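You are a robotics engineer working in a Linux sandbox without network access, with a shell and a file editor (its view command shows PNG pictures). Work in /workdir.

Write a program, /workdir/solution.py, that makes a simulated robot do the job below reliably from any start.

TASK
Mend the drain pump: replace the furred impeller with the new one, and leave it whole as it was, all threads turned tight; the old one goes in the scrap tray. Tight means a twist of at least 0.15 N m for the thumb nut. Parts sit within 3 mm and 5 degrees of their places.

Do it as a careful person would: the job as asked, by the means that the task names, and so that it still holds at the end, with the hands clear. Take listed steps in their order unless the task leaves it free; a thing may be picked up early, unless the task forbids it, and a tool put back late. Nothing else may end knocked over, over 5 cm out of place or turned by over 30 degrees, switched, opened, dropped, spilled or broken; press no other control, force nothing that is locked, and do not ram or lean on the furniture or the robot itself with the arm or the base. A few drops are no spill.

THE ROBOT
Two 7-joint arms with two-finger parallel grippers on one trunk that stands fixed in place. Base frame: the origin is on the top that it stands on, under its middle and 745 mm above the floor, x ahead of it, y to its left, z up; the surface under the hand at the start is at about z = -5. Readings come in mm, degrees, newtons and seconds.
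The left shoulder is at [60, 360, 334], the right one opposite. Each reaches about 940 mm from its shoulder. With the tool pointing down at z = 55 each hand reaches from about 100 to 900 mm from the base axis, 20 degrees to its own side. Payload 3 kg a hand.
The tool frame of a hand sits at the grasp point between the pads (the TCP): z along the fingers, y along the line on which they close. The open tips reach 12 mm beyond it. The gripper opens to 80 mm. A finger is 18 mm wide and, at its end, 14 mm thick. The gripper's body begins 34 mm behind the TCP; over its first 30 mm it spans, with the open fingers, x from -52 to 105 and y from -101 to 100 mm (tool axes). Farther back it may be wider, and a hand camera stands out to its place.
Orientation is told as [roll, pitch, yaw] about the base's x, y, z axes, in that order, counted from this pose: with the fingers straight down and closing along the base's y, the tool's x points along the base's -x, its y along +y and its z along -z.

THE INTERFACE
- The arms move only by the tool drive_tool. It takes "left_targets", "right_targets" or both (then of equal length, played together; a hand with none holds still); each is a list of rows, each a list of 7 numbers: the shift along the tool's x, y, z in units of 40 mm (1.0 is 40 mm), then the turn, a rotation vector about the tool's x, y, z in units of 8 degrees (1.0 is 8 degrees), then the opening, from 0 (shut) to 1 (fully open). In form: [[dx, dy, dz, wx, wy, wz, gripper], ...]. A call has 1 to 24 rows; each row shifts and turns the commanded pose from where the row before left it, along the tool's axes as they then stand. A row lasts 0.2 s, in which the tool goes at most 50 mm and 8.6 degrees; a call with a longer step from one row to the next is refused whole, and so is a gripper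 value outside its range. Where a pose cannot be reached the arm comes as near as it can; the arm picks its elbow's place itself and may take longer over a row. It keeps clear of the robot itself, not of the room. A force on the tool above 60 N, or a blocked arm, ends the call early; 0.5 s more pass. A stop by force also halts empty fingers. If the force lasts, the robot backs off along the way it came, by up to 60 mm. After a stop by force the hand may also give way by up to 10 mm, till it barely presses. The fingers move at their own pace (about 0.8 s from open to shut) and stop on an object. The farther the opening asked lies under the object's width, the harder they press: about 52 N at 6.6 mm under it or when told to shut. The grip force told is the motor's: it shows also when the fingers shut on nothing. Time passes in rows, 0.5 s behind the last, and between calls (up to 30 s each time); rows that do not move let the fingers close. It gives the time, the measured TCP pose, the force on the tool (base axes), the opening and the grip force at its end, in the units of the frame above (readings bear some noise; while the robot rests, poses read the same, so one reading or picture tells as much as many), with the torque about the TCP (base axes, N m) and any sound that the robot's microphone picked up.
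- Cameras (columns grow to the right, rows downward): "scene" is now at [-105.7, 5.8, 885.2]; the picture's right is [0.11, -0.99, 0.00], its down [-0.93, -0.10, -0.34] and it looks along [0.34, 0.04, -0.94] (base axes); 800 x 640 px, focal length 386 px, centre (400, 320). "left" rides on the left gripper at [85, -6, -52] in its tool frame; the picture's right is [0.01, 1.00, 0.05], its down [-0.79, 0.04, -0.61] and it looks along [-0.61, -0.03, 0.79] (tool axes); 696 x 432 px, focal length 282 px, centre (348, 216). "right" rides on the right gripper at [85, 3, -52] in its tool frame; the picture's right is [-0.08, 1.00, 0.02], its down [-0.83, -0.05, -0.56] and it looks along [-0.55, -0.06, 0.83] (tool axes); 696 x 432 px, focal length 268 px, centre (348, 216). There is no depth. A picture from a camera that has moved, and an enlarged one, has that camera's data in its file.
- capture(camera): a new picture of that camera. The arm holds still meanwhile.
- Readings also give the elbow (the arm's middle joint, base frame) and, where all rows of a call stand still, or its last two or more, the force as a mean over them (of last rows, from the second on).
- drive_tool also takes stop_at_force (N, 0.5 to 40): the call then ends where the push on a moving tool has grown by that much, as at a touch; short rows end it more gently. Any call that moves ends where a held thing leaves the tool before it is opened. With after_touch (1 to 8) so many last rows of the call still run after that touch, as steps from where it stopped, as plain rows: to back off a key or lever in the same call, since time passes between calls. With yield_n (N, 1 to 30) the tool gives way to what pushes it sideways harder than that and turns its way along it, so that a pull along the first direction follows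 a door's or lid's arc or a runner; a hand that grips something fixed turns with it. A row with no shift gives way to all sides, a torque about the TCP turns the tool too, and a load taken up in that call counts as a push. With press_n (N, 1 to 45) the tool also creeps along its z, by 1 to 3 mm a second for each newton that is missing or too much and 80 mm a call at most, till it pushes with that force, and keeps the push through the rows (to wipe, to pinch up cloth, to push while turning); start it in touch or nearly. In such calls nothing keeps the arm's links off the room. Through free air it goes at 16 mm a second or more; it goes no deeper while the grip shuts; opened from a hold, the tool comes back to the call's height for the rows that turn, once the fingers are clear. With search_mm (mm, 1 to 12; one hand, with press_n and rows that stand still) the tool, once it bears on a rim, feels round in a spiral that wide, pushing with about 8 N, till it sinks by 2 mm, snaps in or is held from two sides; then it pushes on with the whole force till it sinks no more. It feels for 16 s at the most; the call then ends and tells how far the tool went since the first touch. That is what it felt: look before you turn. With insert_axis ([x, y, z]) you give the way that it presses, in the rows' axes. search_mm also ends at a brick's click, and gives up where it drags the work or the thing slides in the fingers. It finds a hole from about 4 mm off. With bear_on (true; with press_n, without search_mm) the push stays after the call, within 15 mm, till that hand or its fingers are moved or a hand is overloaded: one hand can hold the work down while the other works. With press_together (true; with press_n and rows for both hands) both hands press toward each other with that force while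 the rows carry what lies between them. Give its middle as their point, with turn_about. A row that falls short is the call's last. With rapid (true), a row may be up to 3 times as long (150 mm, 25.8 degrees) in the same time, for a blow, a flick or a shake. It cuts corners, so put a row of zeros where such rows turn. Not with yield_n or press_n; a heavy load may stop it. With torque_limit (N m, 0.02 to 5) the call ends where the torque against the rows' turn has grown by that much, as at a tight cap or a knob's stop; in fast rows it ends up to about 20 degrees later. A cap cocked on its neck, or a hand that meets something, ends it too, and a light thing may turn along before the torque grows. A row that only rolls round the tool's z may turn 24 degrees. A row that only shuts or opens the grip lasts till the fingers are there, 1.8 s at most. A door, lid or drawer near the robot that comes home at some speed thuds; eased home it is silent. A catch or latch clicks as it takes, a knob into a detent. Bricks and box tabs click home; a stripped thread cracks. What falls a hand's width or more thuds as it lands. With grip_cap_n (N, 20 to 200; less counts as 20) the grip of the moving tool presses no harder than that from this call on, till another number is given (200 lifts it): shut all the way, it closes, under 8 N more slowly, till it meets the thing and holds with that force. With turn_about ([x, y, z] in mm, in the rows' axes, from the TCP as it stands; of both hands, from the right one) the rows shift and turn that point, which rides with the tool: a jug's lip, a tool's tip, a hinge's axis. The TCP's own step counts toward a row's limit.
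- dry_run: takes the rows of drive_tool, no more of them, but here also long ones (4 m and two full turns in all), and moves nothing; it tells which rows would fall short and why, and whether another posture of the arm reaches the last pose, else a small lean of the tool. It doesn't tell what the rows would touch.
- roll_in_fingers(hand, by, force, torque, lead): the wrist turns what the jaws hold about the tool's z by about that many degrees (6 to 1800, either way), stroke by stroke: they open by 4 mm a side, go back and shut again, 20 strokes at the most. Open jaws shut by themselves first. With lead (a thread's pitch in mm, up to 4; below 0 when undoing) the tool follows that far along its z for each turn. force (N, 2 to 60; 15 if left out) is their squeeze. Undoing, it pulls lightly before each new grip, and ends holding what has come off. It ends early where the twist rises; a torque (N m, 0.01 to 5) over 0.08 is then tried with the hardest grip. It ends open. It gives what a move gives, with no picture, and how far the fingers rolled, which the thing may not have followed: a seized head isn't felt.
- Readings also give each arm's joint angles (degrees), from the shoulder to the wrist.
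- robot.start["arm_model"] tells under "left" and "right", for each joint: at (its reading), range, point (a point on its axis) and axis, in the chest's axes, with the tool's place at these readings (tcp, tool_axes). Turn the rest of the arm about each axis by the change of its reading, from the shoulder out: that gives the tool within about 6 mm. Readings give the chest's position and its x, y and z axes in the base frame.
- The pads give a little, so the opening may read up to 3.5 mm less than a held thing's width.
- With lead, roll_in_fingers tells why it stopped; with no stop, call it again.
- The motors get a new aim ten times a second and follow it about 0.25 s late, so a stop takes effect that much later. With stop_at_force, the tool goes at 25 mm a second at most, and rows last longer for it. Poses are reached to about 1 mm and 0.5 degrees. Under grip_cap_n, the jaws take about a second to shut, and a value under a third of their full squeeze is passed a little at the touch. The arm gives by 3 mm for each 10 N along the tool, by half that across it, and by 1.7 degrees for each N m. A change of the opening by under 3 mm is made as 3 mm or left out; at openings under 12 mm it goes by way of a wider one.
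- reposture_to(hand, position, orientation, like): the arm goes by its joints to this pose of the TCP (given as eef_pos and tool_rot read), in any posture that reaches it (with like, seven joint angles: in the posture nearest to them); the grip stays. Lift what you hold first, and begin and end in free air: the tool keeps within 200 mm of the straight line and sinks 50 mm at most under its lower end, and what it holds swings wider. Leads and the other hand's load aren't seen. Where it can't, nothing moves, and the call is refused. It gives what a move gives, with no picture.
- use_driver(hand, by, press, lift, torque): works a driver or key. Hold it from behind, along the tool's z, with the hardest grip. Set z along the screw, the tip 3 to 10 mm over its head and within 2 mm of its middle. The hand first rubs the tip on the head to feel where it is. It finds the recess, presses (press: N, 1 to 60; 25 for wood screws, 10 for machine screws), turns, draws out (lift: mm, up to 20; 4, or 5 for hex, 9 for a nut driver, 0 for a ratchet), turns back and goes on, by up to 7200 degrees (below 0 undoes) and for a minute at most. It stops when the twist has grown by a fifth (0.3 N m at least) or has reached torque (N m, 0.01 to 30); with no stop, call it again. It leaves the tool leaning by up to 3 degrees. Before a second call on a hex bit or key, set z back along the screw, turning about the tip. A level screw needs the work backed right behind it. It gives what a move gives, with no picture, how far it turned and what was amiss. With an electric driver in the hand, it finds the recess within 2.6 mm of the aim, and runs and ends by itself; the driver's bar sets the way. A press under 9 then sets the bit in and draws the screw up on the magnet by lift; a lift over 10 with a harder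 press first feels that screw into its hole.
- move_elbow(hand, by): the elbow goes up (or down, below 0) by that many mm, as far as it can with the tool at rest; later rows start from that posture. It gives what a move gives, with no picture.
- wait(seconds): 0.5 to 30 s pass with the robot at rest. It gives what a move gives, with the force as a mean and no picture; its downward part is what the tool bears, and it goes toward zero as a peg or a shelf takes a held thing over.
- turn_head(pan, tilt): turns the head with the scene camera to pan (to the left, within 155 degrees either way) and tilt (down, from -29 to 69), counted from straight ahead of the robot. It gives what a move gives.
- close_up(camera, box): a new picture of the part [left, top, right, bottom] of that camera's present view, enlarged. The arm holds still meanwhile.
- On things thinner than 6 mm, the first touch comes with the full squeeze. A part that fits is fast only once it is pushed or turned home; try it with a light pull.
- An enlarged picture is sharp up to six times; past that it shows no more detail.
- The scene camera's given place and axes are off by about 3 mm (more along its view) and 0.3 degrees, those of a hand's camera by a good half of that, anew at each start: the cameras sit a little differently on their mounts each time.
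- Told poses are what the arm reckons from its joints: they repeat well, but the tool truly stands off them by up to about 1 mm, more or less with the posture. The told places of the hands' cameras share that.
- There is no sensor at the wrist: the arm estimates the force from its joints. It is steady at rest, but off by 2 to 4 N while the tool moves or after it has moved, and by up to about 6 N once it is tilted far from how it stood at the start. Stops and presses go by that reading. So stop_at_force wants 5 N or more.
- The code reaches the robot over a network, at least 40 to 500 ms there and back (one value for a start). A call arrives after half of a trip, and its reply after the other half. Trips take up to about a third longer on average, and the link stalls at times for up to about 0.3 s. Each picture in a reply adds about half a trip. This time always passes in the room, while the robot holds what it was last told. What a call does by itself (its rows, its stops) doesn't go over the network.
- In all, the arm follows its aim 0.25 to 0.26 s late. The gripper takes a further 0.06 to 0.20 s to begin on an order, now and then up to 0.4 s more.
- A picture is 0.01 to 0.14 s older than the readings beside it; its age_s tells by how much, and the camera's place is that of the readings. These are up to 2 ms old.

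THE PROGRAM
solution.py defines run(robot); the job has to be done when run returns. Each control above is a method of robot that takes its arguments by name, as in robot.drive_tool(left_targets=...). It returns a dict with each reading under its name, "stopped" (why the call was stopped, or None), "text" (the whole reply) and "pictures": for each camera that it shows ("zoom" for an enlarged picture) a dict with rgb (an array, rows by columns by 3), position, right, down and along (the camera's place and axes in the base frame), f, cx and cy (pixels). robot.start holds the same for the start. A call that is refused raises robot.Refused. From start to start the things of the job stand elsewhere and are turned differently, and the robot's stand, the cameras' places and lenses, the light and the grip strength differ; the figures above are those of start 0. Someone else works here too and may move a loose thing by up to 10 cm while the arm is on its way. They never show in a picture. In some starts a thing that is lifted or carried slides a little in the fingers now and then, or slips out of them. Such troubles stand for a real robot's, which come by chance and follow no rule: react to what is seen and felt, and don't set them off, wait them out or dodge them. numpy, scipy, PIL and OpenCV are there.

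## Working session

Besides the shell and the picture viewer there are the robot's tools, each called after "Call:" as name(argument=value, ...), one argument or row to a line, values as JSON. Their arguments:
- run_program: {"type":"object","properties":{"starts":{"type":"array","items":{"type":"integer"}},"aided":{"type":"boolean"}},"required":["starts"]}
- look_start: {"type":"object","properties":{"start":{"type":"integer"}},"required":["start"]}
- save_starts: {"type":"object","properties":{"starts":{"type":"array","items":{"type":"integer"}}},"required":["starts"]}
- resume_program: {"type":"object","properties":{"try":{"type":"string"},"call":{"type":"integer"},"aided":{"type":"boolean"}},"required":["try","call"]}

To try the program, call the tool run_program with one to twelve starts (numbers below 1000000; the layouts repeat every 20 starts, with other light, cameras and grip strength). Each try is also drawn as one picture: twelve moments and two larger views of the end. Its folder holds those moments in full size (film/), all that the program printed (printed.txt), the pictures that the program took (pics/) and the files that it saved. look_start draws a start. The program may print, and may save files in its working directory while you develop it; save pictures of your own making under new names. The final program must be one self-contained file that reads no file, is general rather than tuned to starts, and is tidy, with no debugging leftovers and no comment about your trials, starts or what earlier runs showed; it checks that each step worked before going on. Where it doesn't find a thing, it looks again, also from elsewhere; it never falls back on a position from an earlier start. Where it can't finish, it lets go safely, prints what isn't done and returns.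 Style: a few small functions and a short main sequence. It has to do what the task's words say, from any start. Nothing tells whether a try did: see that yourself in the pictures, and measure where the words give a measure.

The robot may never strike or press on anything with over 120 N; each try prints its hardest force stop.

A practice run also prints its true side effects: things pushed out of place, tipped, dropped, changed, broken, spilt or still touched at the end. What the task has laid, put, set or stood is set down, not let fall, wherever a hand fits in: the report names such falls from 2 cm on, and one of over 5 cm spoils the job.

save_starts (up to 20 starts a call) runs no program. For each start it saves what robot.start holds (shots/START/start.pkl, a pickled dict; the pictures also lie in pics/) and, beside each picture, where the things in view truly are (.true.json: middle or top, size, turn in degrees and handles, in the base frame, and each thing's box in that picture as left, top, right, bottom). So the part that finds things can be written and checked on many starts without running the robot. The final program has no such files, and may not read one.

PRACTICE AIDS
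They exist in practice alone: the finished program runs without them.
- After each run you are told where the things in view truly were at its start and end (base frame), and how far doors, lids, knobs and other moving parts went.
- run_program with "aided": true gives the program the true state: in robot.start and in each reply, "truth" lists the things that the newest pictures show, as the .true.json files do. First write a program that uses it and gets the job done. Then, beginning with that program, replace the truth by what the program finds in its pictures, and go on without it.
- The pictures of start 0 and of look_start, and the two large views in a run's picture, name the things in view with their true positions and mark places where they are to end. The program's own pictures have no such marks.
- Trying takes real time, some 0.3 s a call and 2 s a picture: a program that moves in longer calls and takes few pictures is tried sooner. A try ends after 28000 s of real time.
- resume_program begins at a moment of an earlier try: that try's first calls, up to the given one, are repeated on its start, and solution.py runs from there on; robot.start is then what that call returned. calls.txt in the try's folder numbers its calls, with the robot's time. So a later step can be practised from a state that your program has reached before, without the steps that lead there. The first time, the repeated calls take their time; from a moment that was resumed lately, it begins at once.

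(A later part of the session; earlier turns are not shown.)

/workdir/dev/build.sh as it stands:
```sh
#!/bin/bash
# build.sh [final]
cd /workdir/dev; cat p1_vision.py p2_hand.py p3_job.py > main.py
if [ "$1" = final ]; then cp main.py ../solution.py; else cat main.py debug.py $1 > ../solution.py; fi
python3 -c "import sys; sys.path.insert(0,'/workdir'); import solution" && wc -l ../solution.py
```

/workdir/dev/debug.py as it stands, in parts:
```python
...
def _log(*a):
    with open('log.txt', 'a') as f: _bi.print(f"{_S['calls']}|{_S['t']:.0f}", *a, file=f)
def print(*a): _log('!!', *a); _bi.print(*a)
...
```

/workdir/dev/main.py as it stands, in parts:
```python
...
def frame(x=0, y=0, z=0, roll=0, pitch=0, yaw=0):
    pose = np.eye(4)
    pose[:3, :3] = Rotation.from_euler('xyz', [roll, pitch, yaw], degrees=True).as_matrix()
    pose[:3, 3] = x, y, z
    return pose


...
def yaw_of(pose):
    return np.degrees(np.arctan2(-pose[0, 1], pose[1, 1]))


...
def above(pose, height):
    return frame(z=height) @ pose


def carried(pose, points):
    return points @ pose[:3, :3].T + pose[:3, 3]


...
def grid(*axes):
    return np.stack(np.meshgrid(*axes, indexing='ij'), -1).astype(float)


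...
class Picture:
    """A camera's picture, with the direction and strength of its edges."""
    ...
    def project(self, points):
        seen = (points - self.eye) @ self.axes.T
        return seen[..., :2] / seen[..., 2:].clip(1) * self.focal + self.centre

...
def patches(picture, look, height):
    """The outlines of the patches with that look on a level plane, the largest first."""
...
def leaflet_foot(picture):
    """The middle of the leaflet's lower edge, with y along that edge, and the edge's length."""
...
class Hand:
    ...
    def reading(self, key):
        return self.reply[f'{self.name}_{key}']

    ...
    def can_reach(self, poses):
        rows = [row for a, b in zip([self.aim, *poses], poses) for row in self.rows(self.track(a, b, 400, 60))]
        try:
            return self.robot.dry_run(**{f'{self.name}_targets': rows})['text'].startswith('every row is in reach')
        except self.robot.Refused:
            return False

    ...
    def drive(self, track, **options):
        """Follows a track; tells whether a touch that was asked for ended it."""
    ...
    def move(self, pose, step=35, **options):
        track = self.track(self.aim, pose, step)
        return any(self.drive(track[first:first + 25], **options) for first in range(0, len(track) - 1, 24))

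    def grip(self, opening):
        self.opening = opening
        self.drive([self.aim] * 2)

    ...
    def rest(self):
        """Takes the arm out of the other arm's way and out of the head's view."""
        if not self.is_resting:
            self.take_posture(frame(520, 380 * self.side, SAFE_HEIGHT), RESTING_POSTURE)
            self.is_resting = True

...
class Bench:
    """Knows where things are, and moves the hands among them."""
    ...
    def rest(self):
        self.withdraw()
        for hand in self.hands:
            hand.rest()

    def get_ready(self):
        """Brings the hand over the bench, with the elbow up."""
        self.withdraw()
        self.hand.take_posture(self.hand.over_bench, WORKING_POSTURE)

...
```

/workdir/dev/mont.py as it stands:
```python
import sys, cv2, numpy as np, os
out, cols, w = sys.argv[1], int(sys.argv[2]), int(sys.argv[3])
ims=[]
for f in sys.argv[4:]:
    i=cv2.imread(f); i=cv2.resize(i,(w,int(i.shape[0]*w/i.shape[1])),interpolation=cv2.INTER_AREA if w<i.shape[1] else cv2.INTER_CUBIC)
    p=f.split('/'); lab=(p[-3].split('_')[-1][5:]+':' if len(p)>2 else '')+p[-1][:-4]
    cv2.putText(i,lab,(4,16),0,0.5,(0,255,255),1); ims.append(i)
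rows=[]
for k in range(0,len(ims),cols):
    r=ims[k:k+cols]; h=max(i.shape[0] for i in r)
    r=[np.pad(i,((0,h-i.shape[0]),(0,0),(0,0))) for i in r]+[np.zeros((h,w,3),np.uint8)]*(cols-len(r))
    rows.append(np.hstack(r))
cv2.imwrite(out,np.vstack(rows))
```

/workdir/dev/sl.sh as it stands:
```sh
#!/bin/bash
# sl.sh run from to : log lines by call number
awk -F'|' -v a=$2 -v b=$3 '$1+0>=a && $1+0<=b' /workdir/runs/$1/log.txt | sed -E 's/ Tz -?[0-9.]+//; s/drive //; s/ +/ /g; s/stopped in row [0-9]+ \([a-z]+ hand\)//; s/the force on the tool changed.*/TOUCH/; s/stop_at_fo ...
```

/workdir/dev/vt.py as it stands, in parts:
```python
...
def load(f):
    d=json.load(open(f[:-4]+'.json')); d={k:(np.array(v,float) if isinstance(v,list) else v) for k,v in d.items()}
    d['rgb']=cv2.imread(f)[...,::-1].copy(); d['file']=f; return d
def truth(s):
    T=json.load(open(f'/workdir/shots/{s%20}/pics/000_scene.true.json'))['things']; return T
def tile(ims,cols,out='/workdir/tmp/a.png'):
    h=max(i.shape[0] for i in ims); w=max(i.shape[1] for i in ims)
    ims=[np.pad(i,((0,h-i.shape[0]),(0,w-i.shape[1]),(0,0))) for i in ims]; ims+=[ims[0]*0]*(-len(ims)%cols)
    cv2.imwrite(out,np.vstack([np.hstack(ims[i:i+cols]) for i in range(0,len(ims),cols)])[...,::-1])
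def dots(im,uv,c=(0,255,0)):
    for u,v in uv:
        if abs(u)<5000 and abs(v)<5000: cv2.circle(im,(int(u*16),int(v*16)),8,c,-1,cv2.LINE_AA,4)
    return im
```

```bash
cd /workdir && dev/sl.sh 024_start5 10 42 j | sed 's/: the force on the tool passed its limit/LIMIT/' | cut -c1-150
```

```text
10|17 r [330.1 -0.4 429.5] [0.0 -0.1 50.1] F[-2 1 1] gap 0.0 j[51 -20 2 125 1 74 2] 
11|20 r [334.5 13.1 138.2] [0.0 0.1 54.7] F[1 -0 1] gap 0.0 j[50 6 4 144 -1 30 -0] 
12|20 r [335.4 12.8 130.4] [0.0 0.0 55.2] F[0 -1 2] gap 0.0 j[49 7 4 145 -1 28 -1] 
13|22 r [335.2 12.7 120.5] [0.0 0.1 55.2] F[-0 1 2] gap 0.0 j[49 9 4 145 -1 27 -1] 
13|22 == slow
14|23 * r {'press_n': 45} [334.8 12.7 116.8] [0.0 0.1 55.2] F[-1 0 -0] gap 0.0 j[49 9 4 145 -2 26 -0] LIMIT 
15|24 r [334.9 13.6 129.5] [0.0 0.1 55.2] F[-1 1 -1] gap 0.0 j[49 7 4 144 -1 28 -1] 
16|25 r [334.7 12.6 120.6] [0.0 0.1 55.2] F[-0 -0 1] gap 0.0 j[49 9 4 145 -2 27 -1] 
16|25 == fast
17|28 * r {'press_n': 45} [334.6 12.7 116.9] [0.0 0.0 54.8] F[-12 -12 46] gap 0.0 j[49 9 4 145 -2 26 -0] 
18|29 r [335.3 12.7 116.9] [0.0 0.1 54.8] F[-3 -1 2] gap 0.0 j[49 9 4 145 -2 26 -0] 
19|30 r [334.0 12.9 129.1] [0.0 0.0 55.1] F[-1 1 -0] gap 0.0 j[49 7 5 145 -1 28 -1] 
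20|32 r [335.1 13.3 120.5] [0.0 0.0 55.1] F[-2 0 1] gap 0.0 j[49 9 5 145 -2 27 -0] 
20|32 == press2
21|35 * r {'press_n': 45} [335.0 13.4 116.8] [0.0 0.0 55.1] F[-10 -14 44] gap 0.0 j[49 9 5 144 -2 26 -0] 
22|37 * r {'press_n': 2} [335.0 13.4 116.8] [0.0 0.0 55.1] F[-2 -1 4] gap 0.0 j[49 9 5 145 -2 26 -0] 
23|38 r [335.1 12.1 127.8] [0.0 0.0 55.1] F[-0 -0 -1] gap 0.0 j[48 8 5 145 -1 28 -1] 
24|39 r [335.4 13.3 120.0] [0.0 0.0 55.1] F[-1 0 1] gap 0.0 j[48 9 5 144 -2 26 -0] 
24|39 == steps
25|40 r [335.4 13.5 118.0] [0.0 0.0 55.1] F[-1 -0 -0] gap 0.0 j[48 9 5 144 -2 26 -0] 
26|41 r [335.5 13.5 116.9] [0.0 0.0 55.1] F[-1 -2 4] gap 0.0 j[48 9 5 144 -2 26 -0] 
27|42 r [335.5 13.5 116.9] [0.0 -0.1 55.2] F[-2 -1 8] gap 0.0 j[48 9 5 145 -2 26 -0] 
28|43 r [335.5 13.5 116.9] [0.0 -0.1 55.2] F[-3 -3 14] gap 0.0 j[48 9 5 144 -2 26 -0] 
29|44 r [335.5 13.5 116.9] [0.0 -0.1 55.2] F[-4 -4 19] gap 0.0 j[48 9 5 144 -2 26 -0] 
30|45 r [335.5 13.4 116.9] [0.0 -0.2 55.1] F[-1 -4 23] gap 0.0 j[48 9 5 145 -2 26 -0] 
31|46 r [335.6 13.5 116.9] [0.0 -0.2 55.2] F[-5 -5 28] gap 0.0 j[48 9 5 145 -2 26 -0] 
32|46 r [335.6 13.4 116.9] [0.0 -0.3 55.1] F[-3 -4 32] gap 0.0 j[48 9 5 145 -2 26 -0] 
33|47 r [335.6 13.5 116.9] [0.0 -0.3 55.1] F[-3 -5 36] gap 0.0 j[48 9 5 145 -2 26 -0] 
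34|48 r [335.6 13.5 116.9] [0.0 -0.4 55.1] F[-4 -4 41] gap 0.0 j[48 9 5 145 -2 26 -0] 
35|49 r [335.6 13.4 116.9] [0.0 -0.5 55.2] F[-4 -3 45] gap 0.0 j[48 9 5 145 -2 25 -0] 
36|50 r [335.6 13.5 116.9] [0.0 -0.5 55.2] F[-5 -5 50] gap 0.0 j[48 9 5 145 -2 25 -0] 
37|52 * r {'press_n': 2} [332.7 8.8 116.9] [0.0 0.0 55.1] F[-1 -0 3] gap 0.0 j[48 9 5 146 -2 26 -0] 
38|53 r [335.1 12.4 128.8] [0.0 0.0 55.1] F[0 -0 -2] gap 0.0 j[48 8 5 145 -2 28 -0] 
39|54 r [335.3 13.6 120.3] [0.0 0.0 55.1] F[1 -0 1] gap 0.0 j[48 9 5 144 -2 27 -0] 
39|54 == slow
40|58 * r {'press_n': 45} [335.0 13.8 116.9] [0.0 0.0 55.1] F[-12 -15 47] gap 0.0 j[48 10 6 144 -2 26 0] 
41|59 * r [335.9 14.6 116.9] [0.0 0.0 55.1] F[-1 -2 2] gap 0.0 j[48 10 6 144 -2 26 0] LIMIT 
42|60 r [335.0 12.7 129.4] [0.0 0.0 55.2] F[0 0 -1] gap 0.0 j[47 7 6 145 -2 28 -0] 
```

```bash
cd /workdir && cat > dev/x_press.py <<'E'
def _run(robot):
    b=Bench(robot); h=b.hand; b.rest(); b.get_ready()
    t=[t for t in robot.start['truth'] if t['name']=='thumb nut'][0]; top=frame(*t['centre'][:2],t['foot_top_z'][1]+12.6,yaw=55)
    h.grip(0); h.move(above(top,20))
    res={}
    for rep in range(4):
      for mode in ('back1','backall','backfast'):
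        h.move(above(top,12)); h.move(above(top,3),step=3); h.aim=h.pose; f0=np.array(h.reading('ft_force')); _log('==',mode)
        try:
            shifts=[]; phase='down'
            while (f:=h.reading('ft_force')-f0)[2]<46:
                shifts.append(frame(*f[:2]*0.1,-np.clip((48-f[2])*0.3,1,3))); h.drive([h.aim,shifts[-1]@h.aim])
            phase='up'
            track=[h.aim]
            for s in shifts[::-1]: track.append(inv(s)@track[-1])
            if mode=='back1':
                for s in shifts[::-1]: h.drive([h.aim,inv(s)@h.aim])
            if mode=='backall': h.drive(track)
            if mode=='backfast': h.drive([track[0],track[-1]])
            res.setdefault(mode,[]).append('ok')
        except Trouble as e: res.setdefault(mode,[]).append(phase+str(e).split('limit at')[-1][:6])
        h.aim=h.pose
    h.move(above(top,50))
    print(res)
E
dev/build.sh x_press.py
```

```text
990 ../solution.py
```

Call:
run_program(
  starts=[3,5],
  aided=true,
)

```text
start 3: the program ran to its end; ended at 211 s after 179 calls; force stops 0; side effects: none; picture: runs/025_start3/film.png
truly, at the start (base frame, mm): new impeller middle [241.0, -131.0, 0.0], turned -58.0 degrees; pump housing middle [236.0, 42.0, 79.0], turned -92.0 degrees; thumb nut middle [251.0, 90.0, 91.0], turned -73.0 degrees; thumb nut middle [248.0, -7.0, 91.0], turned -118.0 degrees; scrap tray top [114.0, -139.0, -6.0], turned 143.0 degrees; leaflet middle [523.0, 51.0, 117.0], turned -88.0 degrees
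truly, at the end (base frame, mm): new impeller middle [241.0, -131.0, 0.0], turned -58.0 degrees; pump housing middle [236.0, 42.0, 79.0], turned -92.0 degrees; thumb nut middle [251.0, 90.0, 91.0], turned -72.0 degrees; thumb nut middle [248.0, -7.0, 91.0], turned -118.0 degrees; furred impeller middle [249.0, 42.0, 67.0], turned -92.0 degrees; scrap tray top [114.0, -139.0, -6.0], turned 143.0 degrees; leaflet middle [523.0, 51.0, 117.0], turned -88.0 degrees; scrap tray middle [114.0, -139.0, 3.0], turned 143.0 degrees
{'back1': ['ok', 'ok', 'ok', 'ok'], 'backall': ['ok', 'ok', 'ok', 'ok'], 'backfast': ['ok', 'ok', 'ok', 'ok']}

start 5: the program ran to its end; ended at 185 s after 179 calls; force stops 0; side effects: none; picture: runs/025_start5/film.png
truly, at the start (base frame, mm): new impeller middle [314.0, -238.0, 9.0], turned -142.0 degrees; pump housing middle [317.0, -33.0, 86.0], turned -96.0 degrees; thumb nut middle [335.0, 13.0, 98.0], turned 146.0 degrees; thumb nut middle [326.0, -81.0, 97.0], turned -96.0 degrees; scrap tray top [219.0, -250.0, 3.0], turned 85.0 degrees; leaflet middle [525.0, -153.0, 135.0], turned -106.0 degrees
truly, at the end (base frame, mm): new impeller middle [314.0, -238.0, 9.0], turned -142.0 degrees; pump housing middle [317.0, -33.0, 86.0], turned -96.0 degrees; thumb nut middle [335.0, 13.0, 98.0], turned 145.0 degrees; thumb nut middle [326.0, -81.0, 97.0], turned -96.0 degrees; furred impeller middle [330.0, -34.0, 74.0], turned -96.0 degrees; scrap tray top [219.0, -250.0, 3.0], turned 85.0 degrees; leaflet middle [525.0, -153.0, 135.0], turned -106.0 degrees; scrap tray middle [219.0, -250.0, 11.0], turned 85.0 degrees
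{'back1': ['ok', 'ok', 'ok', 'ok'], 'backall': ['ok', 'ok', 'ok', 'ok'], 'backfast': ['ok', 'ok', 'ok', 'ok']}
```

```bash
cd /workdir
dev/sl.sh 022_start2 94 121 | cut -c1-150; echo; dev/sl.sh 022_start3 416 421 | cut -c1-150; echo; dev/sl.sh 022_start17 284 296| cut -c1-150; echo;  dev/sl.sh 022_start5 160 182| cut -c1-150; echo; dev/sl.sh 022_start11 176 187 j | cut -c1-220 | head -14; dev/sl.sh 022_start12 20 40 | grep " m"
```

```text
94|440 * roll_ r {'by': -1800} [332.9 97.0 109.7] [0.2 0.3 -68.9] F[1 -1 -2] gap 20.9 it has come off its thread and is still held -180.0
95|440 m24 thumb n 0.70 [333.5 94.6 94.1]y-74.3t0.6 d[0.3 -0.3 5.1] TRUE thumb n[334 96 101]t0
96|442 r [332.9 97.0 109.6] [0.2 0.3 -68.9] F[2 -1 -2] gap 20.5 
97|443 r [332.8 97.2 125.8] [0.2 0.3 -68.9] F[2 -0 -1] gap 20.5 
98|443 m25 thumb n(held) 0.72 [333.4 94.8 110.3]y-74.7t0.6 d[0.1 0.1 0.0] TRUE thumb n[333 96 117]t0
100|448 * r [281.1 133.5 123.3] [0.3 -0.1 -160.9] F[2 0 -0] gap 0.0 : the held thing left the tool heard: thud
100|448 !! lay_aside: : the held thing left the tool
101|449 r [281.0 133.4 123.3] [0.3 -0.1 -160.7] F[1 -0 -0] gap 11.2 
102|450 r [280.9 133.6 158.3] [0.3 -0.1 -160.7] F[2 0 -1] gap 11.2 
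103|454 r [329.8 -0.3 431.0] [-0.1 -0.3 49.9] F[2 -0 -1] gap 11.2 
104|455 r [329.7 -0.2 430.7] [-0.1 -0.2 50.2] F[1 -0 -1] gap 11.2 
105|456 r [329.5 -0.2 429.3] [0.3 0.1 50.1] F[1 -0 -0] gap 11.2 
106|458 repos r [329.9 0.5 429.6] [-0.1 0.1 49.8] F[1 -0 0] gap 11.2 
108|460 r [332.9 94.9 181.8] [0.0 -0.1 60.3] F[1 -0 -0] gap 11.2 
109|462 r [332.8 94.8 181.7] [0.0 -0.2 60.2] F[1 -0 -0] gap 79.9 
110|462 m26 thumb n 0.14 [325.1 71.5 111.6]y25.1t0.9 d[-8.4 -23.3 1.3] TRUE pump ho[323 47 80]t0
111|465 r [330.1 -0.6 430.9] [0.2 0.2 49.9] F[0 1 -1] gap 79.9 
112|466 r [330.1 -0.2 430.8] [0.2 0.3 50.0] F[0 0 -0] gap 79.9 
113|468 r [520.9 -380.3 429.2] [0.3 -0.2 0.0] F[2 -1 -0] gap 79.9 
114|470 repos r [520.3 -380.2 430.0] [0.0 0.1 0.0] F[1 0 0] gap 79.9 
115|471 turn_ r [520.3 -380.2 430.1] [0.0 0.1 0.0] F[1 0 0] gap 79.9 
118|472 r [520.3 -380.2 430.1] [0.0 0.1 0.0] F[1 0 0] gap 79.9 
119|475 r [330.5 -0.8 430.1] [-0.1 0.0 50.0] F[0 -0 -1] gap 79.9 
120|478 repos r [330.6 0.3 430.0] [-0.1 0.0 50.1] F[1 1 0] gap 79.9 

416|906 r [549.8 -329.9 48.3] [0.1 -0.1 0.2] F[2 1 -3] gap 25.0 
417|906 m104 housing(held) 0.80 [549.7 -330.0 4.1]y0.2t0.1 d[0.3 -0.1 -0.2] TRUE pump ho[536 -330 30]t0
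419|910 r [550.7 -329.9 199.8] [0.1 0.3 0.2] F[2 2 -2] gap 25.0 
420|912 * r [444.8 -200.4 199.7] [-0.2 -0.3 0.0] F[2 -1 -0] gap 0.0 : the held thing left the tool heard: thud
420|912 !! fit_housing: : the held thing left the tool
421|913 r [444.6 -200.4 199.8] [-0.1 -0.2 0.0] F[2 -1 -1] gap 11.0 

284|828 r [370.8 -269.2 35.8] [0.1 0.3 0.1] F[-1 -0 -0] gap 24.1 
285|829 r [370.8 -269.2 50.6] [0.1 0.2 0.1] F[-1 -1 -1] gap 24.1 
286|829 m76 housing(held) 0.78 [370.3 -269.3 8.0]y0.1t0.1 d[-0.4 0.5 0.2] TRUE pump ho[357 -269 32]t0
288|834 * r [370.9 -269.5 159.9] [0.1 0.2 0.0] F[-1 1 -1] gap 0.0 : the held thing left the tool 
288|834 !! fit_housing: : the held thing left the tool
289|835 r [371.0 -269.5 159.9] [0.1 0.2 0.1] F[-1 1 -1] gap 11.1 
290|836 r [370.4 -269.4 195.1] [0.1 0.2 0.0] F[-2 0 -1] gap 11.1 
292|838 r [370.7 -268.8 96.3] [0.0 0.0 30.3] F[-1 -2 1] gap 11.1 
293|839 r [370.7 -269.2 96.4] [-0.1 0.0 30.2] F[-1 -2 1] gap 79.8 
294|839 m77 housing 0.22 [391.3 -262.3 15.5]y-119.4t2.0 d[21.0 7.0 7.5] TRUE pump ho[414 -254 18]t0
295|846 r [329.6 0.4 430.5] [-0.3 0.1 50.1] F[-0 -0 -1] gap 79.8 
296|847 r [329.8 -0.1 430.3] [-0.3 0.0 50.0] F[-0 -0 -1] gap 79.8 

160|533 repos l [330.7 0.4 430.1] [-0.1 -0.1 -49.9] F[-1 2 1] gap 79.9 
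161|535 l [329.7 -0.4 430.3] [-0.1 -0.2 -49.9] F[-1 2 1] gap 20.5 
162|535 m42 10 0.99 [329.1 -0.5 430.9]y-49.9t0.2 d[-0.6 -0.1 0.6] TRUE leaflet[525 -153 135]t0
163|535 dry left hand would fall short: row 5, 6 (row 5: the arm would meet the robot's body; short by 71.0 mm and 0.0 degrees; no clear postu
165|539 l [330.4 -32.7 113.3] [0.2 0.3 -66.2] F[-0 1 -2] gap 20.5 
166|540 l [330.7 -32.9 113.2] [0.1 0.2 -66.2] F[0 1 -2] gap 49.5 
167|540 m43 furred 0.80 [330.3 -33.5 63.2]y-66.1t0.6 d[-0.8 -0.1 -0.0] TRUE furred [330 -34 74]t0
168|542 l [329.7 -33.1 104.2] [0.1 0.3 -66.1] F[-0 1 -1] gap 49.5 
169|544 * l {'saf': 10} [329.8 -33.2 78.3] [-0.1 -0.2 -66.2] F[0 1 -1] gap 49.5 
170|544 m44 furred 0.72 [330.3 -33.6 63.0]y-66.1t0.2 d[0.1 -0.1 -0.2] TRUE furred [330 -34 74]t0
171|546 l [329.8 -33.1 78.4] [-0.1 -0.2 -66.1] F[0 1 -1] gap 37.3 
172|549 l [329.9 -32.8 110.2] [-0.1 -0.2 -66.2] F[-2 -1 -0] gap 37.3 
173|549 m45 furred (held) 0.55 [330.6 -34.0 94.4]y-66.2t0.6 d[0.2 -0.6 -0.4] TRUE furred [330 -34 106]t0
173|549 !! scrap: the furred impeller is not in the fingers as it was
174|552 l [330.2 -32.5 159.7] [-0.1 -0.2 -66.1] F[-0 0 -2] gap 37.3 
176|555 l [189.6 -119.6 79.1] [0.1 -0.3 -74.9] F[1 2 -0] gap 37.3 
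177|556 l [190.0 -119.6 35.9] [0.1 -0.2 -75.2] F[-1 0 -1] gap 37.3 
178|556 m46 furred (held) 0.70 [190.6 -120.8 20.3]y-75.5t0.3 d[0.1 -0.6 -0.3] TRUE furred [190 -120 32]t0
179|559 l [189.7 -118.9 23.7] [0.1 -0.1 -74.7] F[-1 2 -3] gap 37.3 
180|559 m47 furred (held) 0.69 [190.3 -120.3 8.2]y-74.7t0.1 d[-0.0 -0.3 0.1] TRUE furred [190 -120 20]t0
181|561 l [189.7 -118.9 23.7] [0.2 0.3 -74.7] F[-1 3 -2] gap 37.3 
182|561 m48 furred (held) 0.72 [190.3 -120.1 8.1]y-74.8t0.6 d[0.0 0.1 -0.0] TRUE furred [190 -120 20]t1

176|557 l [137.1 -218.5 22.1] [0.3 1.5 -127.0] F[1 -2 0] gap 38.5 j[72 37 10 117 -16 28 -33] 
177|557 m45 furred (held) 0.74 [137.2 -218.4 6.8]y-127.1t0.1 d[0.3 0.7 0.1] TRUE furred [137 -217 17]t1
178|560 l [136.8 -218.6 22.1] [0.3 1.5 -127.0] F[1 -2 -0] gap 38.5 j[72 37 10 117 -16 28 -33] 
179|560 m46 furred (held) 0.73 [137.0 -218.6 7.0]y-127.1t0.1 d[0.0 -0.1 0.1] TRUE furred [137 -217 17]t1
180|562 l [136.8 -218.6 22.2] [0.3 1.5 -127.0] F[1 -2 -0] gap 38.5 j[72 37 10 117 -16 28 -33] 
181|562 m47 furred (held) 0.74 [136.9 -218.6 7.0]y-127.1t0.1 d[-0.0 -0.0 -0.1] TRUE furred [137 -217 17]t1
182|564 l [136.8 -218.6 22.2] [0.3 1.5 -127.0] F[1 -2 -0] gap 38.5 j[72 37 10 117 -16 28 -33] 
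183|566 * l {'saf': 7} [136.6 -219.4 13.3] [0.3 1.5 -127.0] F[1 0 0] gap 38.5 j[72 39 10 116 -16 27 -33] : TOUCH
184|567 l [136.6 -219.4 13.2] [0.3 1.5 -127.0] F[1 0 0] gap 49.5 j[72 39 10 116 -16 27 -33] 
185|568 l [136.3 -219.1 25.1] [0.4 1.4 -127.0] F[1 -0 -1] gap 49.5 j[71 37 10 117 -16 28 -33] left hand out of reach, approached as far as the arm can: row 2 (row 2: the arm would meet the robot's body; short by 12.0 mm 
185|568 !! scrap: out of reach
186|569 l [136.3 -219.0 24.9] [0.4 1.4 -127.0] F[1 -0 -1] gap 60.5 j[71 37 10 117 -16 28 -33] 
187|570 l [136.0 -219.1 26.5] [0.4 1.4 -127.0] F[0 -1 -1] gap 60.5 j[71 37 10 117 -16 28 -33] left hand out of reach, approached as far as the arm can: row 1 (row 1: the arm would meet the robot's body; short by 10.0 mm 
187|570 CRASH Traceback (most recent call last):
20|36 m3 18 0.80 [314.6 189.0 59.2]y-0.3t0.2 d[-4.9 -3.1 8.5] TRUE pump ho[299 188 86]t0
22|40 m4 18 0.80 [314.8 187.9 59.4]y-0.3t0.3 d[-4.6 -4.2 8.8] TRUE pump ho[299 188 86]t0
36|66 m5 new imp 0.04 [81.1 166.8 0.6]y27.5t1.5 d[-1.9 0.8 2.3] TRUE new imp[73 97 8]t0
```

```bash
cd /workdir && dev/sl.sh 022_start17 297 560 j | cut -c1-190 | awk '{k=$2; if(k=="dry"){n++; if(n<=2)print} else {n=0; print}}' | head -40; ls runs/022_start12/pics | grep zoom.png | head -12 | tr '\n' ' '; ls runs/022_start17/pics | grep -A2 scene.png | tail -22 | head -8| tr '\n' ' '
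```

```text
297|850 r [519.7 -379.8 429.0] [0.0 -0.1 -0.1] F[-2 -1 -2] gap 79.8 j[26 -20 -25 124 -9 75 5] 
298|852 repos r [519.9 -378.8 430.5] [-0.1 -0.1 -0.2] F[-2 -2 0] gap 79.8 j[57 -30 -48 123 -22 79 17] 
299|853 turn_ r [519.9 -378.8 430.4] [-0.1 -0.1 -0.2] F[-2 -1 0] gap 79.8 j[57 -30 -48 123 -22 79 17] 
302|856 r [519.9 -379.9 429.2] [0.0 -0.2 -0.2] F[-1 -1 0] gap 79.8 j[56 -30 -49 123 -22 79 17] 
303|859 r [329.6 -2.3 430.6] [-0.1 0.0 50.2] F[-0 0 -1] gap 79.8 j[82 -22 -24 125 -10 76 11] 
304|862 repos r [330.6 0.1 430.1] [0.2 0.0 50.0] F[-0 -1 0] gap 79.8 j[51 -20 2 125 1 75 2] 
306|867 r [503.4 -539.0 83.7] [0.1 -0.1 -30.1] F[-0 -0 0] gap 79.8 j[7 18 -26 141 20 24 -6] 
307|868 r [503.4 -538.5 83.9] [0.0 -0.2 -30.0] F[-0 -0 -0] gap 79.8 j[7 18 -26 141 20 24 -6] 
308|868 m78 housing 0.19 [528.1 -546.0 -8.8]y-95.3t1.5 d[25.1 -8.0 -2.1] TRUE thumb n[490 -300 -1]t0
310|872 r [502.9 -538.5 100.4] [0.1 -0.2 -30.0] F[-0 -0 -1] gap 79.8 j[9 16 -28 141 17 26 -4] 
311|876 r [336.7 24.0 99.9] [-0.2 0.2 60.2] F[-1 -1 -1] gap 79.8 j[51 13 3 142 -2 25 -4] 
312|877 r [336.8 24.2 81.7] [-0.1 0.1 60.0] F[-1 0 0] gap 79.8 j[51 16 3 142 -2 22 -4] 
313|878 r [336.8 24.0 82.3] [-0.1 0.1 60.0] F[-1 0 0] gap 79.8 j[51 16 3 142 -2 22 -4] 
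314|878 m79 housing 0.18 [324.7 6.9 -14.7]y-149.0t4.0 d[-12.0 -17.3 -7.9] TRUE thumb n[339 31 -1]t0
315|878 dry right hand would fall short: row 2, 3, 4, 5 (row 2: the arm would meet the robot's body; short by 8.0 mm and 0.0 degrees; no clear
316|878 dry right hand would fall short: row 3, 4, 5 (row 3: the arm would meet the robot's body; short by 282.0 mm and 29.0 degrees; no clear
375|897 r [330.2 -1.0 430.7] [0.0 -0.1 49.7] F[-1 -1 -1] gap 79.8 j[50 -20 3 125 1 75 2] 
376|898 r [330.6 -0.8 430.3] [0.0 0.0 49.7] F[-1 -1 -1] gap 79.8 j[50 -20 3 125 1 75 2] 
377|901 r [520.5 -381.2 428.3] [0.5 0.2 -0.1] F[-2 1 -0] gap 79.8 j[23 -20 -23 123 -7 75 4] 
378|903 repos r [519.7 -379.7 430.7] [0.2 -0.2 -0.1] F[-2 -0 1] gap 79.8 j[57 -30 -49 123 -22 79 17] 
379|904 l [519.9 379.9 430.0] [-0.1 0.1 0.1] F[-1 1 0] gap 79.9 j[55 -29 -48 123 -21 79 16] 
380|907 l [330.0 0.3 429.6] [-0.1 -0.2 -50.0] F[-0 1 0] gap 79.9 j[80 -22 -23 125 -9 75 11] 
381|910 repos l [329.6 -0.1 430.0] [0.0 -0.2 -49.9] F[-0 0 2] gap 79.9 j[52 -20 2 126 0 74 3] 
382|911 l [329.7 -0.0 429.8] [0.0 -0.2 -49.9] F[-0 0 1] gap 19.7 j[52 -20 1 126 0 74 3] 
383|911 m80 10 0.99 [329.6 1.9 429.7]y-49.9t0.2 d[-0.1 1.9 -0.1] TRUE leaflet[489 84 119]t0
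384|911 dry left hand would fall short: row 2, 3 (row 2: the arm would meet the other arm; short by 153.0 mm and 11.0 degrees; no clear postur
385|911 dry left hand would fall short: row 2, 3 (row 2: the arm would meet the other arm; short by 149.0 mm and 19.0 degrees; no clear postur
474|930 l [330.1 -0.1 429.9] [0.0 -0.2 -50.0] F[-0 0 1] gap 19.7 j[52 -20 1 125 0 74 3] 
475|931 l [330.8 -0.0 429.9] [0.0 -0.2 -49.9] F[-0 1 1] gap 19.7 j[51 -20 1 125 0 74 3] 
476|934 l [520.9 380.3 431.0] [0.2 0.2 -0.2] F[-1 1 0] gap 19.7 j[25 -20 -24 123 -8 76 4] 
477|936 repos l [519.4 380.0 430.1] [0.0 -0.2 -0.2] F[0 1 -0] gap 19.7 j[56 -30 -48 123 -22 79 16] 
478|937 r [519.7 -379.9 429.4] [0.2 -0.2 -0.1] F[-1 -0 1] gap 79.8 j[56 -30 -49 123 -22 79 16] 
479|940 r [329.8 -0.8 429.3] [0.0 0.1 50.0] F[-1 -1 -0] gap 79.8 j[82 -22 -25 125 -10 75 11] 
480|943 repos r [330.3 0.3 430.3] [-0.2 0.0 50.1] F[-1 -1 0] gap 79.8 j[51 -20 2 125 0 75 3] 
481|943 dry right hand would fall short: row 2, 3 (row 2: the arm would meet the other arm; short by 241.0 mm and 16.0 degrees; no clear postu
482|943 dry right hand would fall short: row 2, 3 (row 2: the arm would meet the other arm; short by 214.0 mm and 25.0 degrees; no clear postu
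540|943 !! fit_housing: the housing is not to be seen
541|955 r [330.3 0.3 430.3] [-0.2 0.0 50.1] F[-1 -1 0] gap 79.8 j[51 -20 2 125 0 75 3] 
542|957 r [329.9 0.1 464.8] [-0.2 0.0 50.1] F[-0 -0 0] gap 79.8 j[51 -20 2 120 0 80 3] 
543|958 r [329.6 0.2 429.8] [0.5 0.1 50.1] F[-2 -1 0] gap 79.8 j[51 -20 2 125 1 75 2] 
012_zoom.png 015_zoom.png 022_zoom.png 025_zoom.png 028_zoom.png 037_zoom.png 045_zoom.png 057_zoom.png 066_zoom.png 077_zoom.png 085_zoom.png 096_zoom.png 014_zoom.json 014_zoom.png -- 035_scene.png 036_zoom.json 036_zoom.png -- 1033_scene.png 
```

```bash
cd /workdir && python3 dev/mont.py tmp/a.png 2 800 runs/022_start12/pics/045_zoom.png $(ls runs/022_start17/pics/3*_zoom.png | sort | awk 'NR>=1' | while read f; do python3 -c "import cv2,sys; print('$f') if cv2.imread('$f').shape[0]>500 else None"; done | head -1)
```

```text
(no output)
```

View /workdir/tmp/a.png

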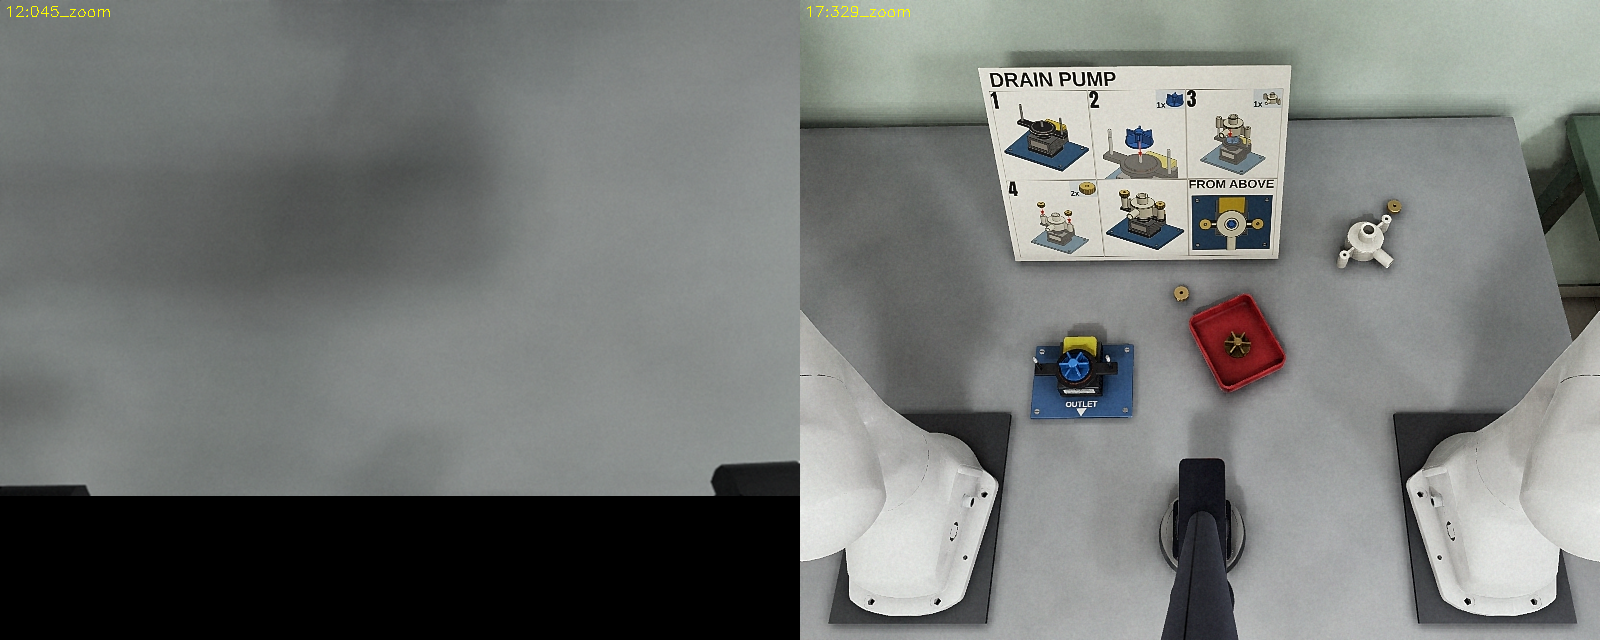

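```bash
cd /workdir && OMP_NUM_THREADS=1 python3 - <<'E'
import sys; sys.path.insert(0,'dev')
from main import *; from vt import *
for s in range(20):
    T=truth(s); L=[t for t in T if t['name']=='leaflet'][0]
    fs=[f for f in sorted(glob.glob(f'runs/0[0-2][0-9]_start{s}/pics/0[01]*_zoom.png')) if cv2.imread(f).shape[0]>500 and json.load(open(f[:-4]+'.json')).get('f',0)<900]
    r=leaflet_foot(Picture(load(fs[-1]))) if fs else None
    if r: print(s,L['size'],L['foot_top_z'],L['tilt'],'found len',round(r[1]),'centre in foot frame',carried(inv(r[0]),np.array(L['centre'])).round(),'yaw err',round(yaw_of(r[0])-L['yaw']-90,1))
P=Picture(load('runs/022_start12/pics/057_zoom.png')); print([(np.round(cv2.minEnclosingCircle(o)[0]),round(cv2.minEnclosingCircle(o)[1])) for o in patches(P,'blue',8)])
Q=Picture(load('runs/022_start17/pics/329_zoom.png')); print([(np.round(cv2.minEnclosingCircle(o)[0]),round(cv2.minEnclosingCircle(o)[1])) for o in patches(Q,'rugged',18)])
tile([P.rgb.astype('u1')],1)
E
```

```text
0 [415.0, 190.0, 262.0] [-5.0, 257.0] 0 found len 418 centre in foot frame [ 94.  -4. 126.] yaw err -0.4
1 [452.0, 207.0, 285.0] [-8.0, 277.0] 0 found len 455 centre in foot frame [100.   0. 134.] yaw err -0.2
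2 [424.0, 195.0, 268.0] [-7.0, 261.0] 0 found len 439 centre in foot frame [ 98.   9. 127.] yaw err -0.3
3 [402.0, 184.0, 254.0] [-10.0, 244.0] 0 found len 412 centre in foot frame [ 98.   2. 117.] yaw err -0.1
4 [431.0, 198.0, 272.0] [-2.0, 271.0] 0 found len 459 centre in foot frame [100.  -7. 134.] yaw err -0.8
5 [432.0, 198.0, 273.0] [-1.0, 271.0] 0 found len 379 centre in foot frame [102.  24. 135.] yaw err 0.7
6 [443.0, 203.0, 280.0] [-9.0, 271.0] 0 found len 432 centre in foot frame [111.  -1. 131.] yaw err 0.4
7 [417.0, 191.0, 264.0] [-9.0, 254.0] 0 found len 423 centre in foot frame [ 91.   4. 123.] yaw err -0.4
8 [433.0, 199.0, 274.0] [-4.0, 270.0] 0 found len 433 centre in foot frame [ 98.  10. 133.] yaw err 0.2
9 [443.0, 203.0, 280.0] [-7.0, 273.0] 0 found len 492 centre in foot frame [101.  23. 133.] yaw err -0.0
10 [445.0, 204.0, 281.0] [-3.0, 278.0] 0 found len 436 centre in foot frame [108.   1. 137.] yaw err 0.2
11 [392.0, 180.0, 247.0] [-6.0, 241.0] 0 found len 323 centre in foot frame [103. -21. 118.] yaw err -0.3
12 [410.0, 188.0, 259.0] [-2.0, 258.0] 0 found len 419 centre in foot frame [ 91.   3. 128.] yaw err -0.7
13 [412.0, 189.0, 260.0] [-7.0, 253.0] 0 found len 406 centre in foot frame [105.   5. 123.] yaw err 0.3
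14 [425.0, 195.0, 268.0] [-6.0, 263.0] 0 found len 429 centre in foot frame [103.  -7. 128.] yaw err -0.3
15 [392.0, 180.0, 248.0] [-10.0, 238.0] 0 found len 399 centre in foot frame [103.  -0. 114.] yaw err 0.0
16 [447.0, 205.0, 283.0] [-8.0, 274.0] 0 found len 462 centre in foot frame [108.  -1. 133.] yaw err 0.5
17 [397.0, 182.0, 251.0] [-7.0, 244.0] 0 found len 404 centre in foot frame [ 97.   1. 119.] yaw err -0.4
18 [446.0, 205.0, 282.0] [-7.0, 275.0] 0 found len 442 centre in foot frame [110.   3. 134.] yaw err 0.0
19 [411.0, 189.0, 260.0] [-7.0, 253.0] 0 found len 407 centre in foot frame [107.   6. 123.] yaw err 0.1
[(array([72., 99.]), 18), (array([601., -55.]), 5)]
[(array([530., 103.]), 264), (array([251., -48.]), 80), (array([ 152., -393.]), 242), (array([576., 241.]), 75), (array([194., 160.]), 88), (array([ 422., -251.]), 75), (array([ 86., 357.]), 169), (array([20.,  0.]), 77), (array([  83., -485.]), 135), (array([ 66., 483.]), 119), (array([ 487., -513.]), 67), (array([250., -50.]), 22), (array([327.,  29.]), 19), (array([  -1., -309.]), 16), (array([220., 124.]), 19), (array([ -1., 307.]), 16), (array([581.,  24.]), 15), (array([ 195., -495.]), 12), (array([202., 524.]), 14), (array([261., 530.]), 14), (array([ 47., 401.]), 15), (array([  59., -407.]), 16), (array([626., 476.]), 18), (array([ 615., -508.]), 13), (array([609., 176.]), 7), (array([465., 154.]), 5), (array([ 11., -18.]), 7)]
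```

View /workdir/tmp/a.png

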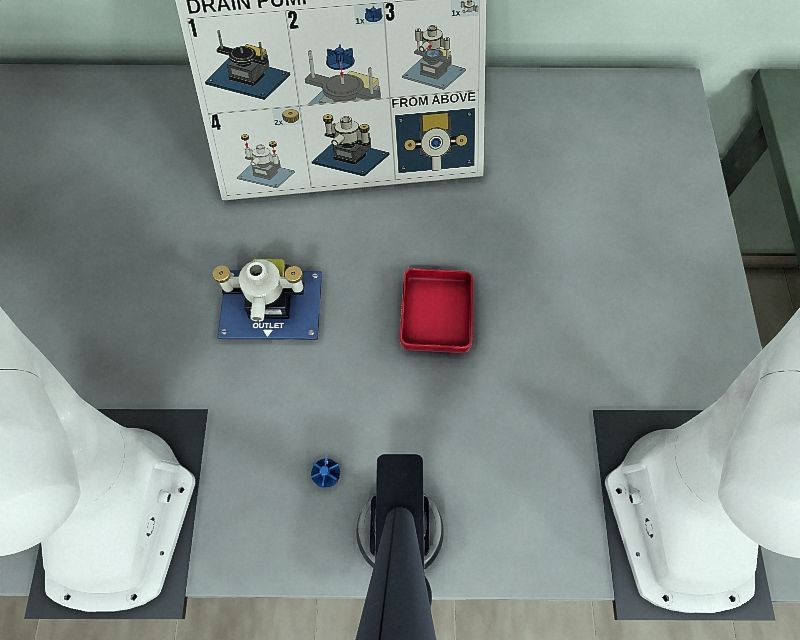

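```bash
cd /workdir && dev/sl.sh 022_start12 44 53 j | cut -c1-200; python3 dev/mont.py tmp/a.png 2 600 runs/022_start12/m006.jpg runs/022_start12/film/$(ls runs/022_start12/film | sed -n 7p); ls runs/022_start12/film
```

```text
46|82 r [519.8 -380.4 430.1] [0.2 -0.2 0.1] F[-1 1 1] gap 79.8 j[56 -30 -48 123 -22 79 16] 
47|86 r [331.1 -0.2 429.0] [-0.1 0.3 50.0] F[-0 0 -1] gap 79.8 j[82 -22 -24 125 -9 76 11] 
48|88 repos r [329.8 -0.5 430.1] [0.2 -0.1 50.1] F[0 1 -0] gap 79.8 j[52 -20 1 125 1 74 2] 
50|93 r [68.5 95.5 72.5] [-0.3 0.2 90.2] F[2 1 -0] gap 79.8 j[43 22 40 143 -36 24 25] 
51|94 r [69.0 95.6 72.6] [-0.2 0.2 90.1] F[2 1 -0] gap 79.8 j[43 22 40 143 -36 24 25] 
52|94 m6 new imp 0.08 [85.9 93.6 -1.9]y12.8t5.7 d[17.3 -2.6 -0.3] TRUE new imp[73 97 8]t0
52|94 !! find: the new impeller is not to be seen
53|96 r [69.0 95.6 72.6] [-0.2 0.2 90.1] F[2 1 0] gap 79.8 j[43 22 40 143 -36 24 25] 
00_0s.png
01_17s.png
02_19s.png
03_36s.png
04_55s.png
05_73s.png
06_80s.png
07_101s.png
08_117s.png
09_139s.png
10_157s.png
11_183s.png
```

View /workdir/tmp/a.png

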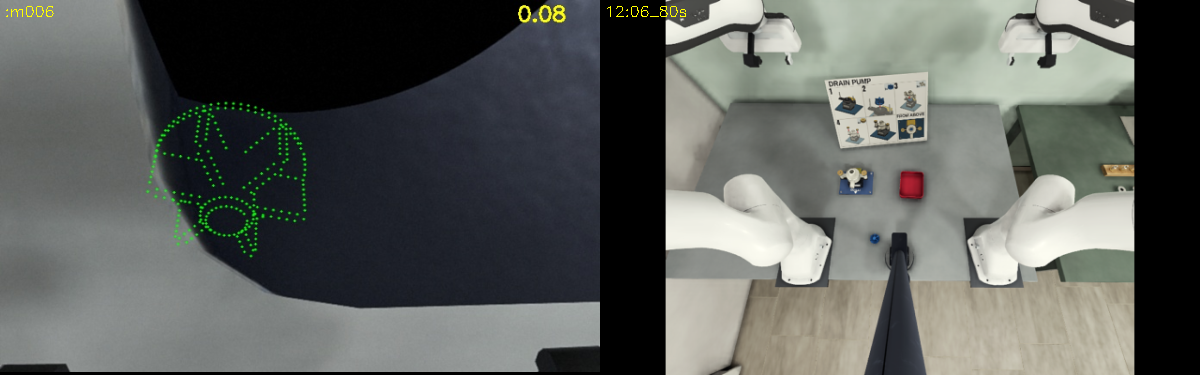

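```bash
cd /workdir && cat > dev/x_post.py <<'E'
def _run(robot):
    b=Bench(robot); h=b.hand; b.rest(); b.get_ready(); log=[]
    for pose in (frame(260,0,200,yaw=180,pitch=-25), frame(130,-30,260,yaw=150,pitch=0)):
        h.move(pose); log.append(robot.capture(camera='right')['pictures']['right'])
    b.rest(); b.hand=h=b.hands[1]; b.get_ready()
    for pose in (frame(250,50,300,yaw=-150,pitch=-30),frame(170,110,180,yaw=-130,pitch=-30),):
        if h.can_reach([pose]): h.move(pose); log.append(robot.capture(camera='left')['pictures']['left'])
    _pk.dump(log,open('log.pkl','wb'))
E
dev/build.sh x_post.py
```

```text
974 ../solution.py
```

Call:
run_program(
  starts=[0],
  aided=true,
)

```text
start 0: the program ran to its end; ended at 49 s after 23 calls; force stops 0; side effects: none; picture: runs/026_start0/film.png
truly, at the start (base frame, mm): new impeller middle [101.0, -19.0, 5.0], turned -101.0 degrees; pump housing middle [276.0, 16.0, 81.0], turned -92.0 degrees; thumb nut middle [291.0, 62.0, 91.0], turned -92.0 degrees; thumb nut middle [288.0, -31.0, 92.0], turned 112.0 degrees; scrap tray top [336.0, -115.0, -1.0], turned -8.0 degrees; leaflet middle [536.0, -70.0, 126.0], turned -88.0 degrees; scrap tray middle [336.0, -115.0, 8.0], turned -8.0 degrees
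truly, at the end (base frame, mm): new impeller middle [101.0, -19.0, 5.0], turned -101.0 degrees; pump housing middle [276.0, 16.0, 81.0], turned -92.0 degrees; thumb nut middle [291.0, 62.0, 91.0], turned -92.0 degrees; thumb nut middle [288.0, -31.0, 92.0], turned 112.0 degrees; scrap tray top [336.0, -115.0, -1.0], turned -8.0 degrees; scrap tray middle [336.0, -115.0, 8.0], turned -8.0 degrees; leaflet middle [536.0, -70.0, 126.0], turned -88.0 degrees
```

```bash
cd /workdir && dev/sl.sh 026_start0 8 40 j | cut -c1-200; OMP_NUM_THREADS=1 python3 - <<'E'
import sys,pickle; sys.path.insert(0,'dev')
from main import *; from vt import *
ims=[]
for f in sorted(glob.glob('runs/026_start0/pics/0[1-9]*.png')):
    P=Picture(load(f)); im=P.rgb.astype('u1').copy()
    for x in (0,50,100):
        dots(im,P.project(grid(x,0,np.arange(0,300,10)).reshape(-1,3)),(0,255,0))
        dots(im,P.project(grid(np.arange(x-3,x+4,1),0,np.arange(0,300,100)).reshape(-1,3)),(255,0,0))
    ims.append(im)
tile(ims,2)
E
```

```text
8|17 r [327.6 -1.6 430.5] [0.1 0.0 50.3] F[-1 -1 0] gap 79.9 j[82 -23 -24 126 -9 76 11] 
9|20 repos r [330.4 0.3 430.2] [0.1 0.2 49.8] F[0 0 -0] gap 79.9 j[51 -20 2 125 1 75 3] 
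10|25 r [260.3 0.1 199.9] [-0.1 -24.7 -179.8] F[-1 0 0] gap 79.9 j[77 -3 -23 142 22 58 -141] 
12|28 r [130.4 -31.5 259.9] [-0.4 0.3 150.0] F[0 1 0] gap 79.9 j[75 -33 4 162 2 51 -74] 
14|30 r [130.6 -30.9 429.9] [-0.4 0.1 150.2] F[-1 1 0] gap 79.9 j[74 -41 3 142 2 79 -74] 
15|34 r [520.7 -380.1 428.8] [-0.1 0.1 -0.2] F[-0 0 -0] gap 79.9 j[19 -19 -18 124 -6 75 3] 
16|36 repos r [519.9 -379.7 430.2] [0.0 -0.3 -0.2] F[-0 1 -0] gap 79.9 j[56 -30 -48 123 -22 79 17] 
17|37 l [520.3 380.1 429.9] [0.0 -0.1 0.2] F[-1 1 -2] gap 79.9 j[57 -30 -49 123 -22 79 17] 
18|41 l [328.4 0.6 430.5] [-0.1 -0.1 -50.0] F[-1 -0 -2] gap 79.9 j[82 -23 -25 125 -10 75 11] 
19|44 repos l [330.5 -0.5 430.3] [-0.2 -0.2 -50.1] F[-1 -0 -3] gap 79.9 j[51 -20 2 125 1 74 2] 
21|48 l [249.5 50.8 299.6] [-0.3 -30.0 -149.7] F[-2 -0 -3] gap 79.9 j[80 -32 -34 153 15 60 -106] 
23|48 dry left hand would fall short: row 1 (row 1: joint 4 at its end (1 is at the shoulder); short by 15.0 mm and 2.0 degrees; another pos
23|48 == END real=44
```

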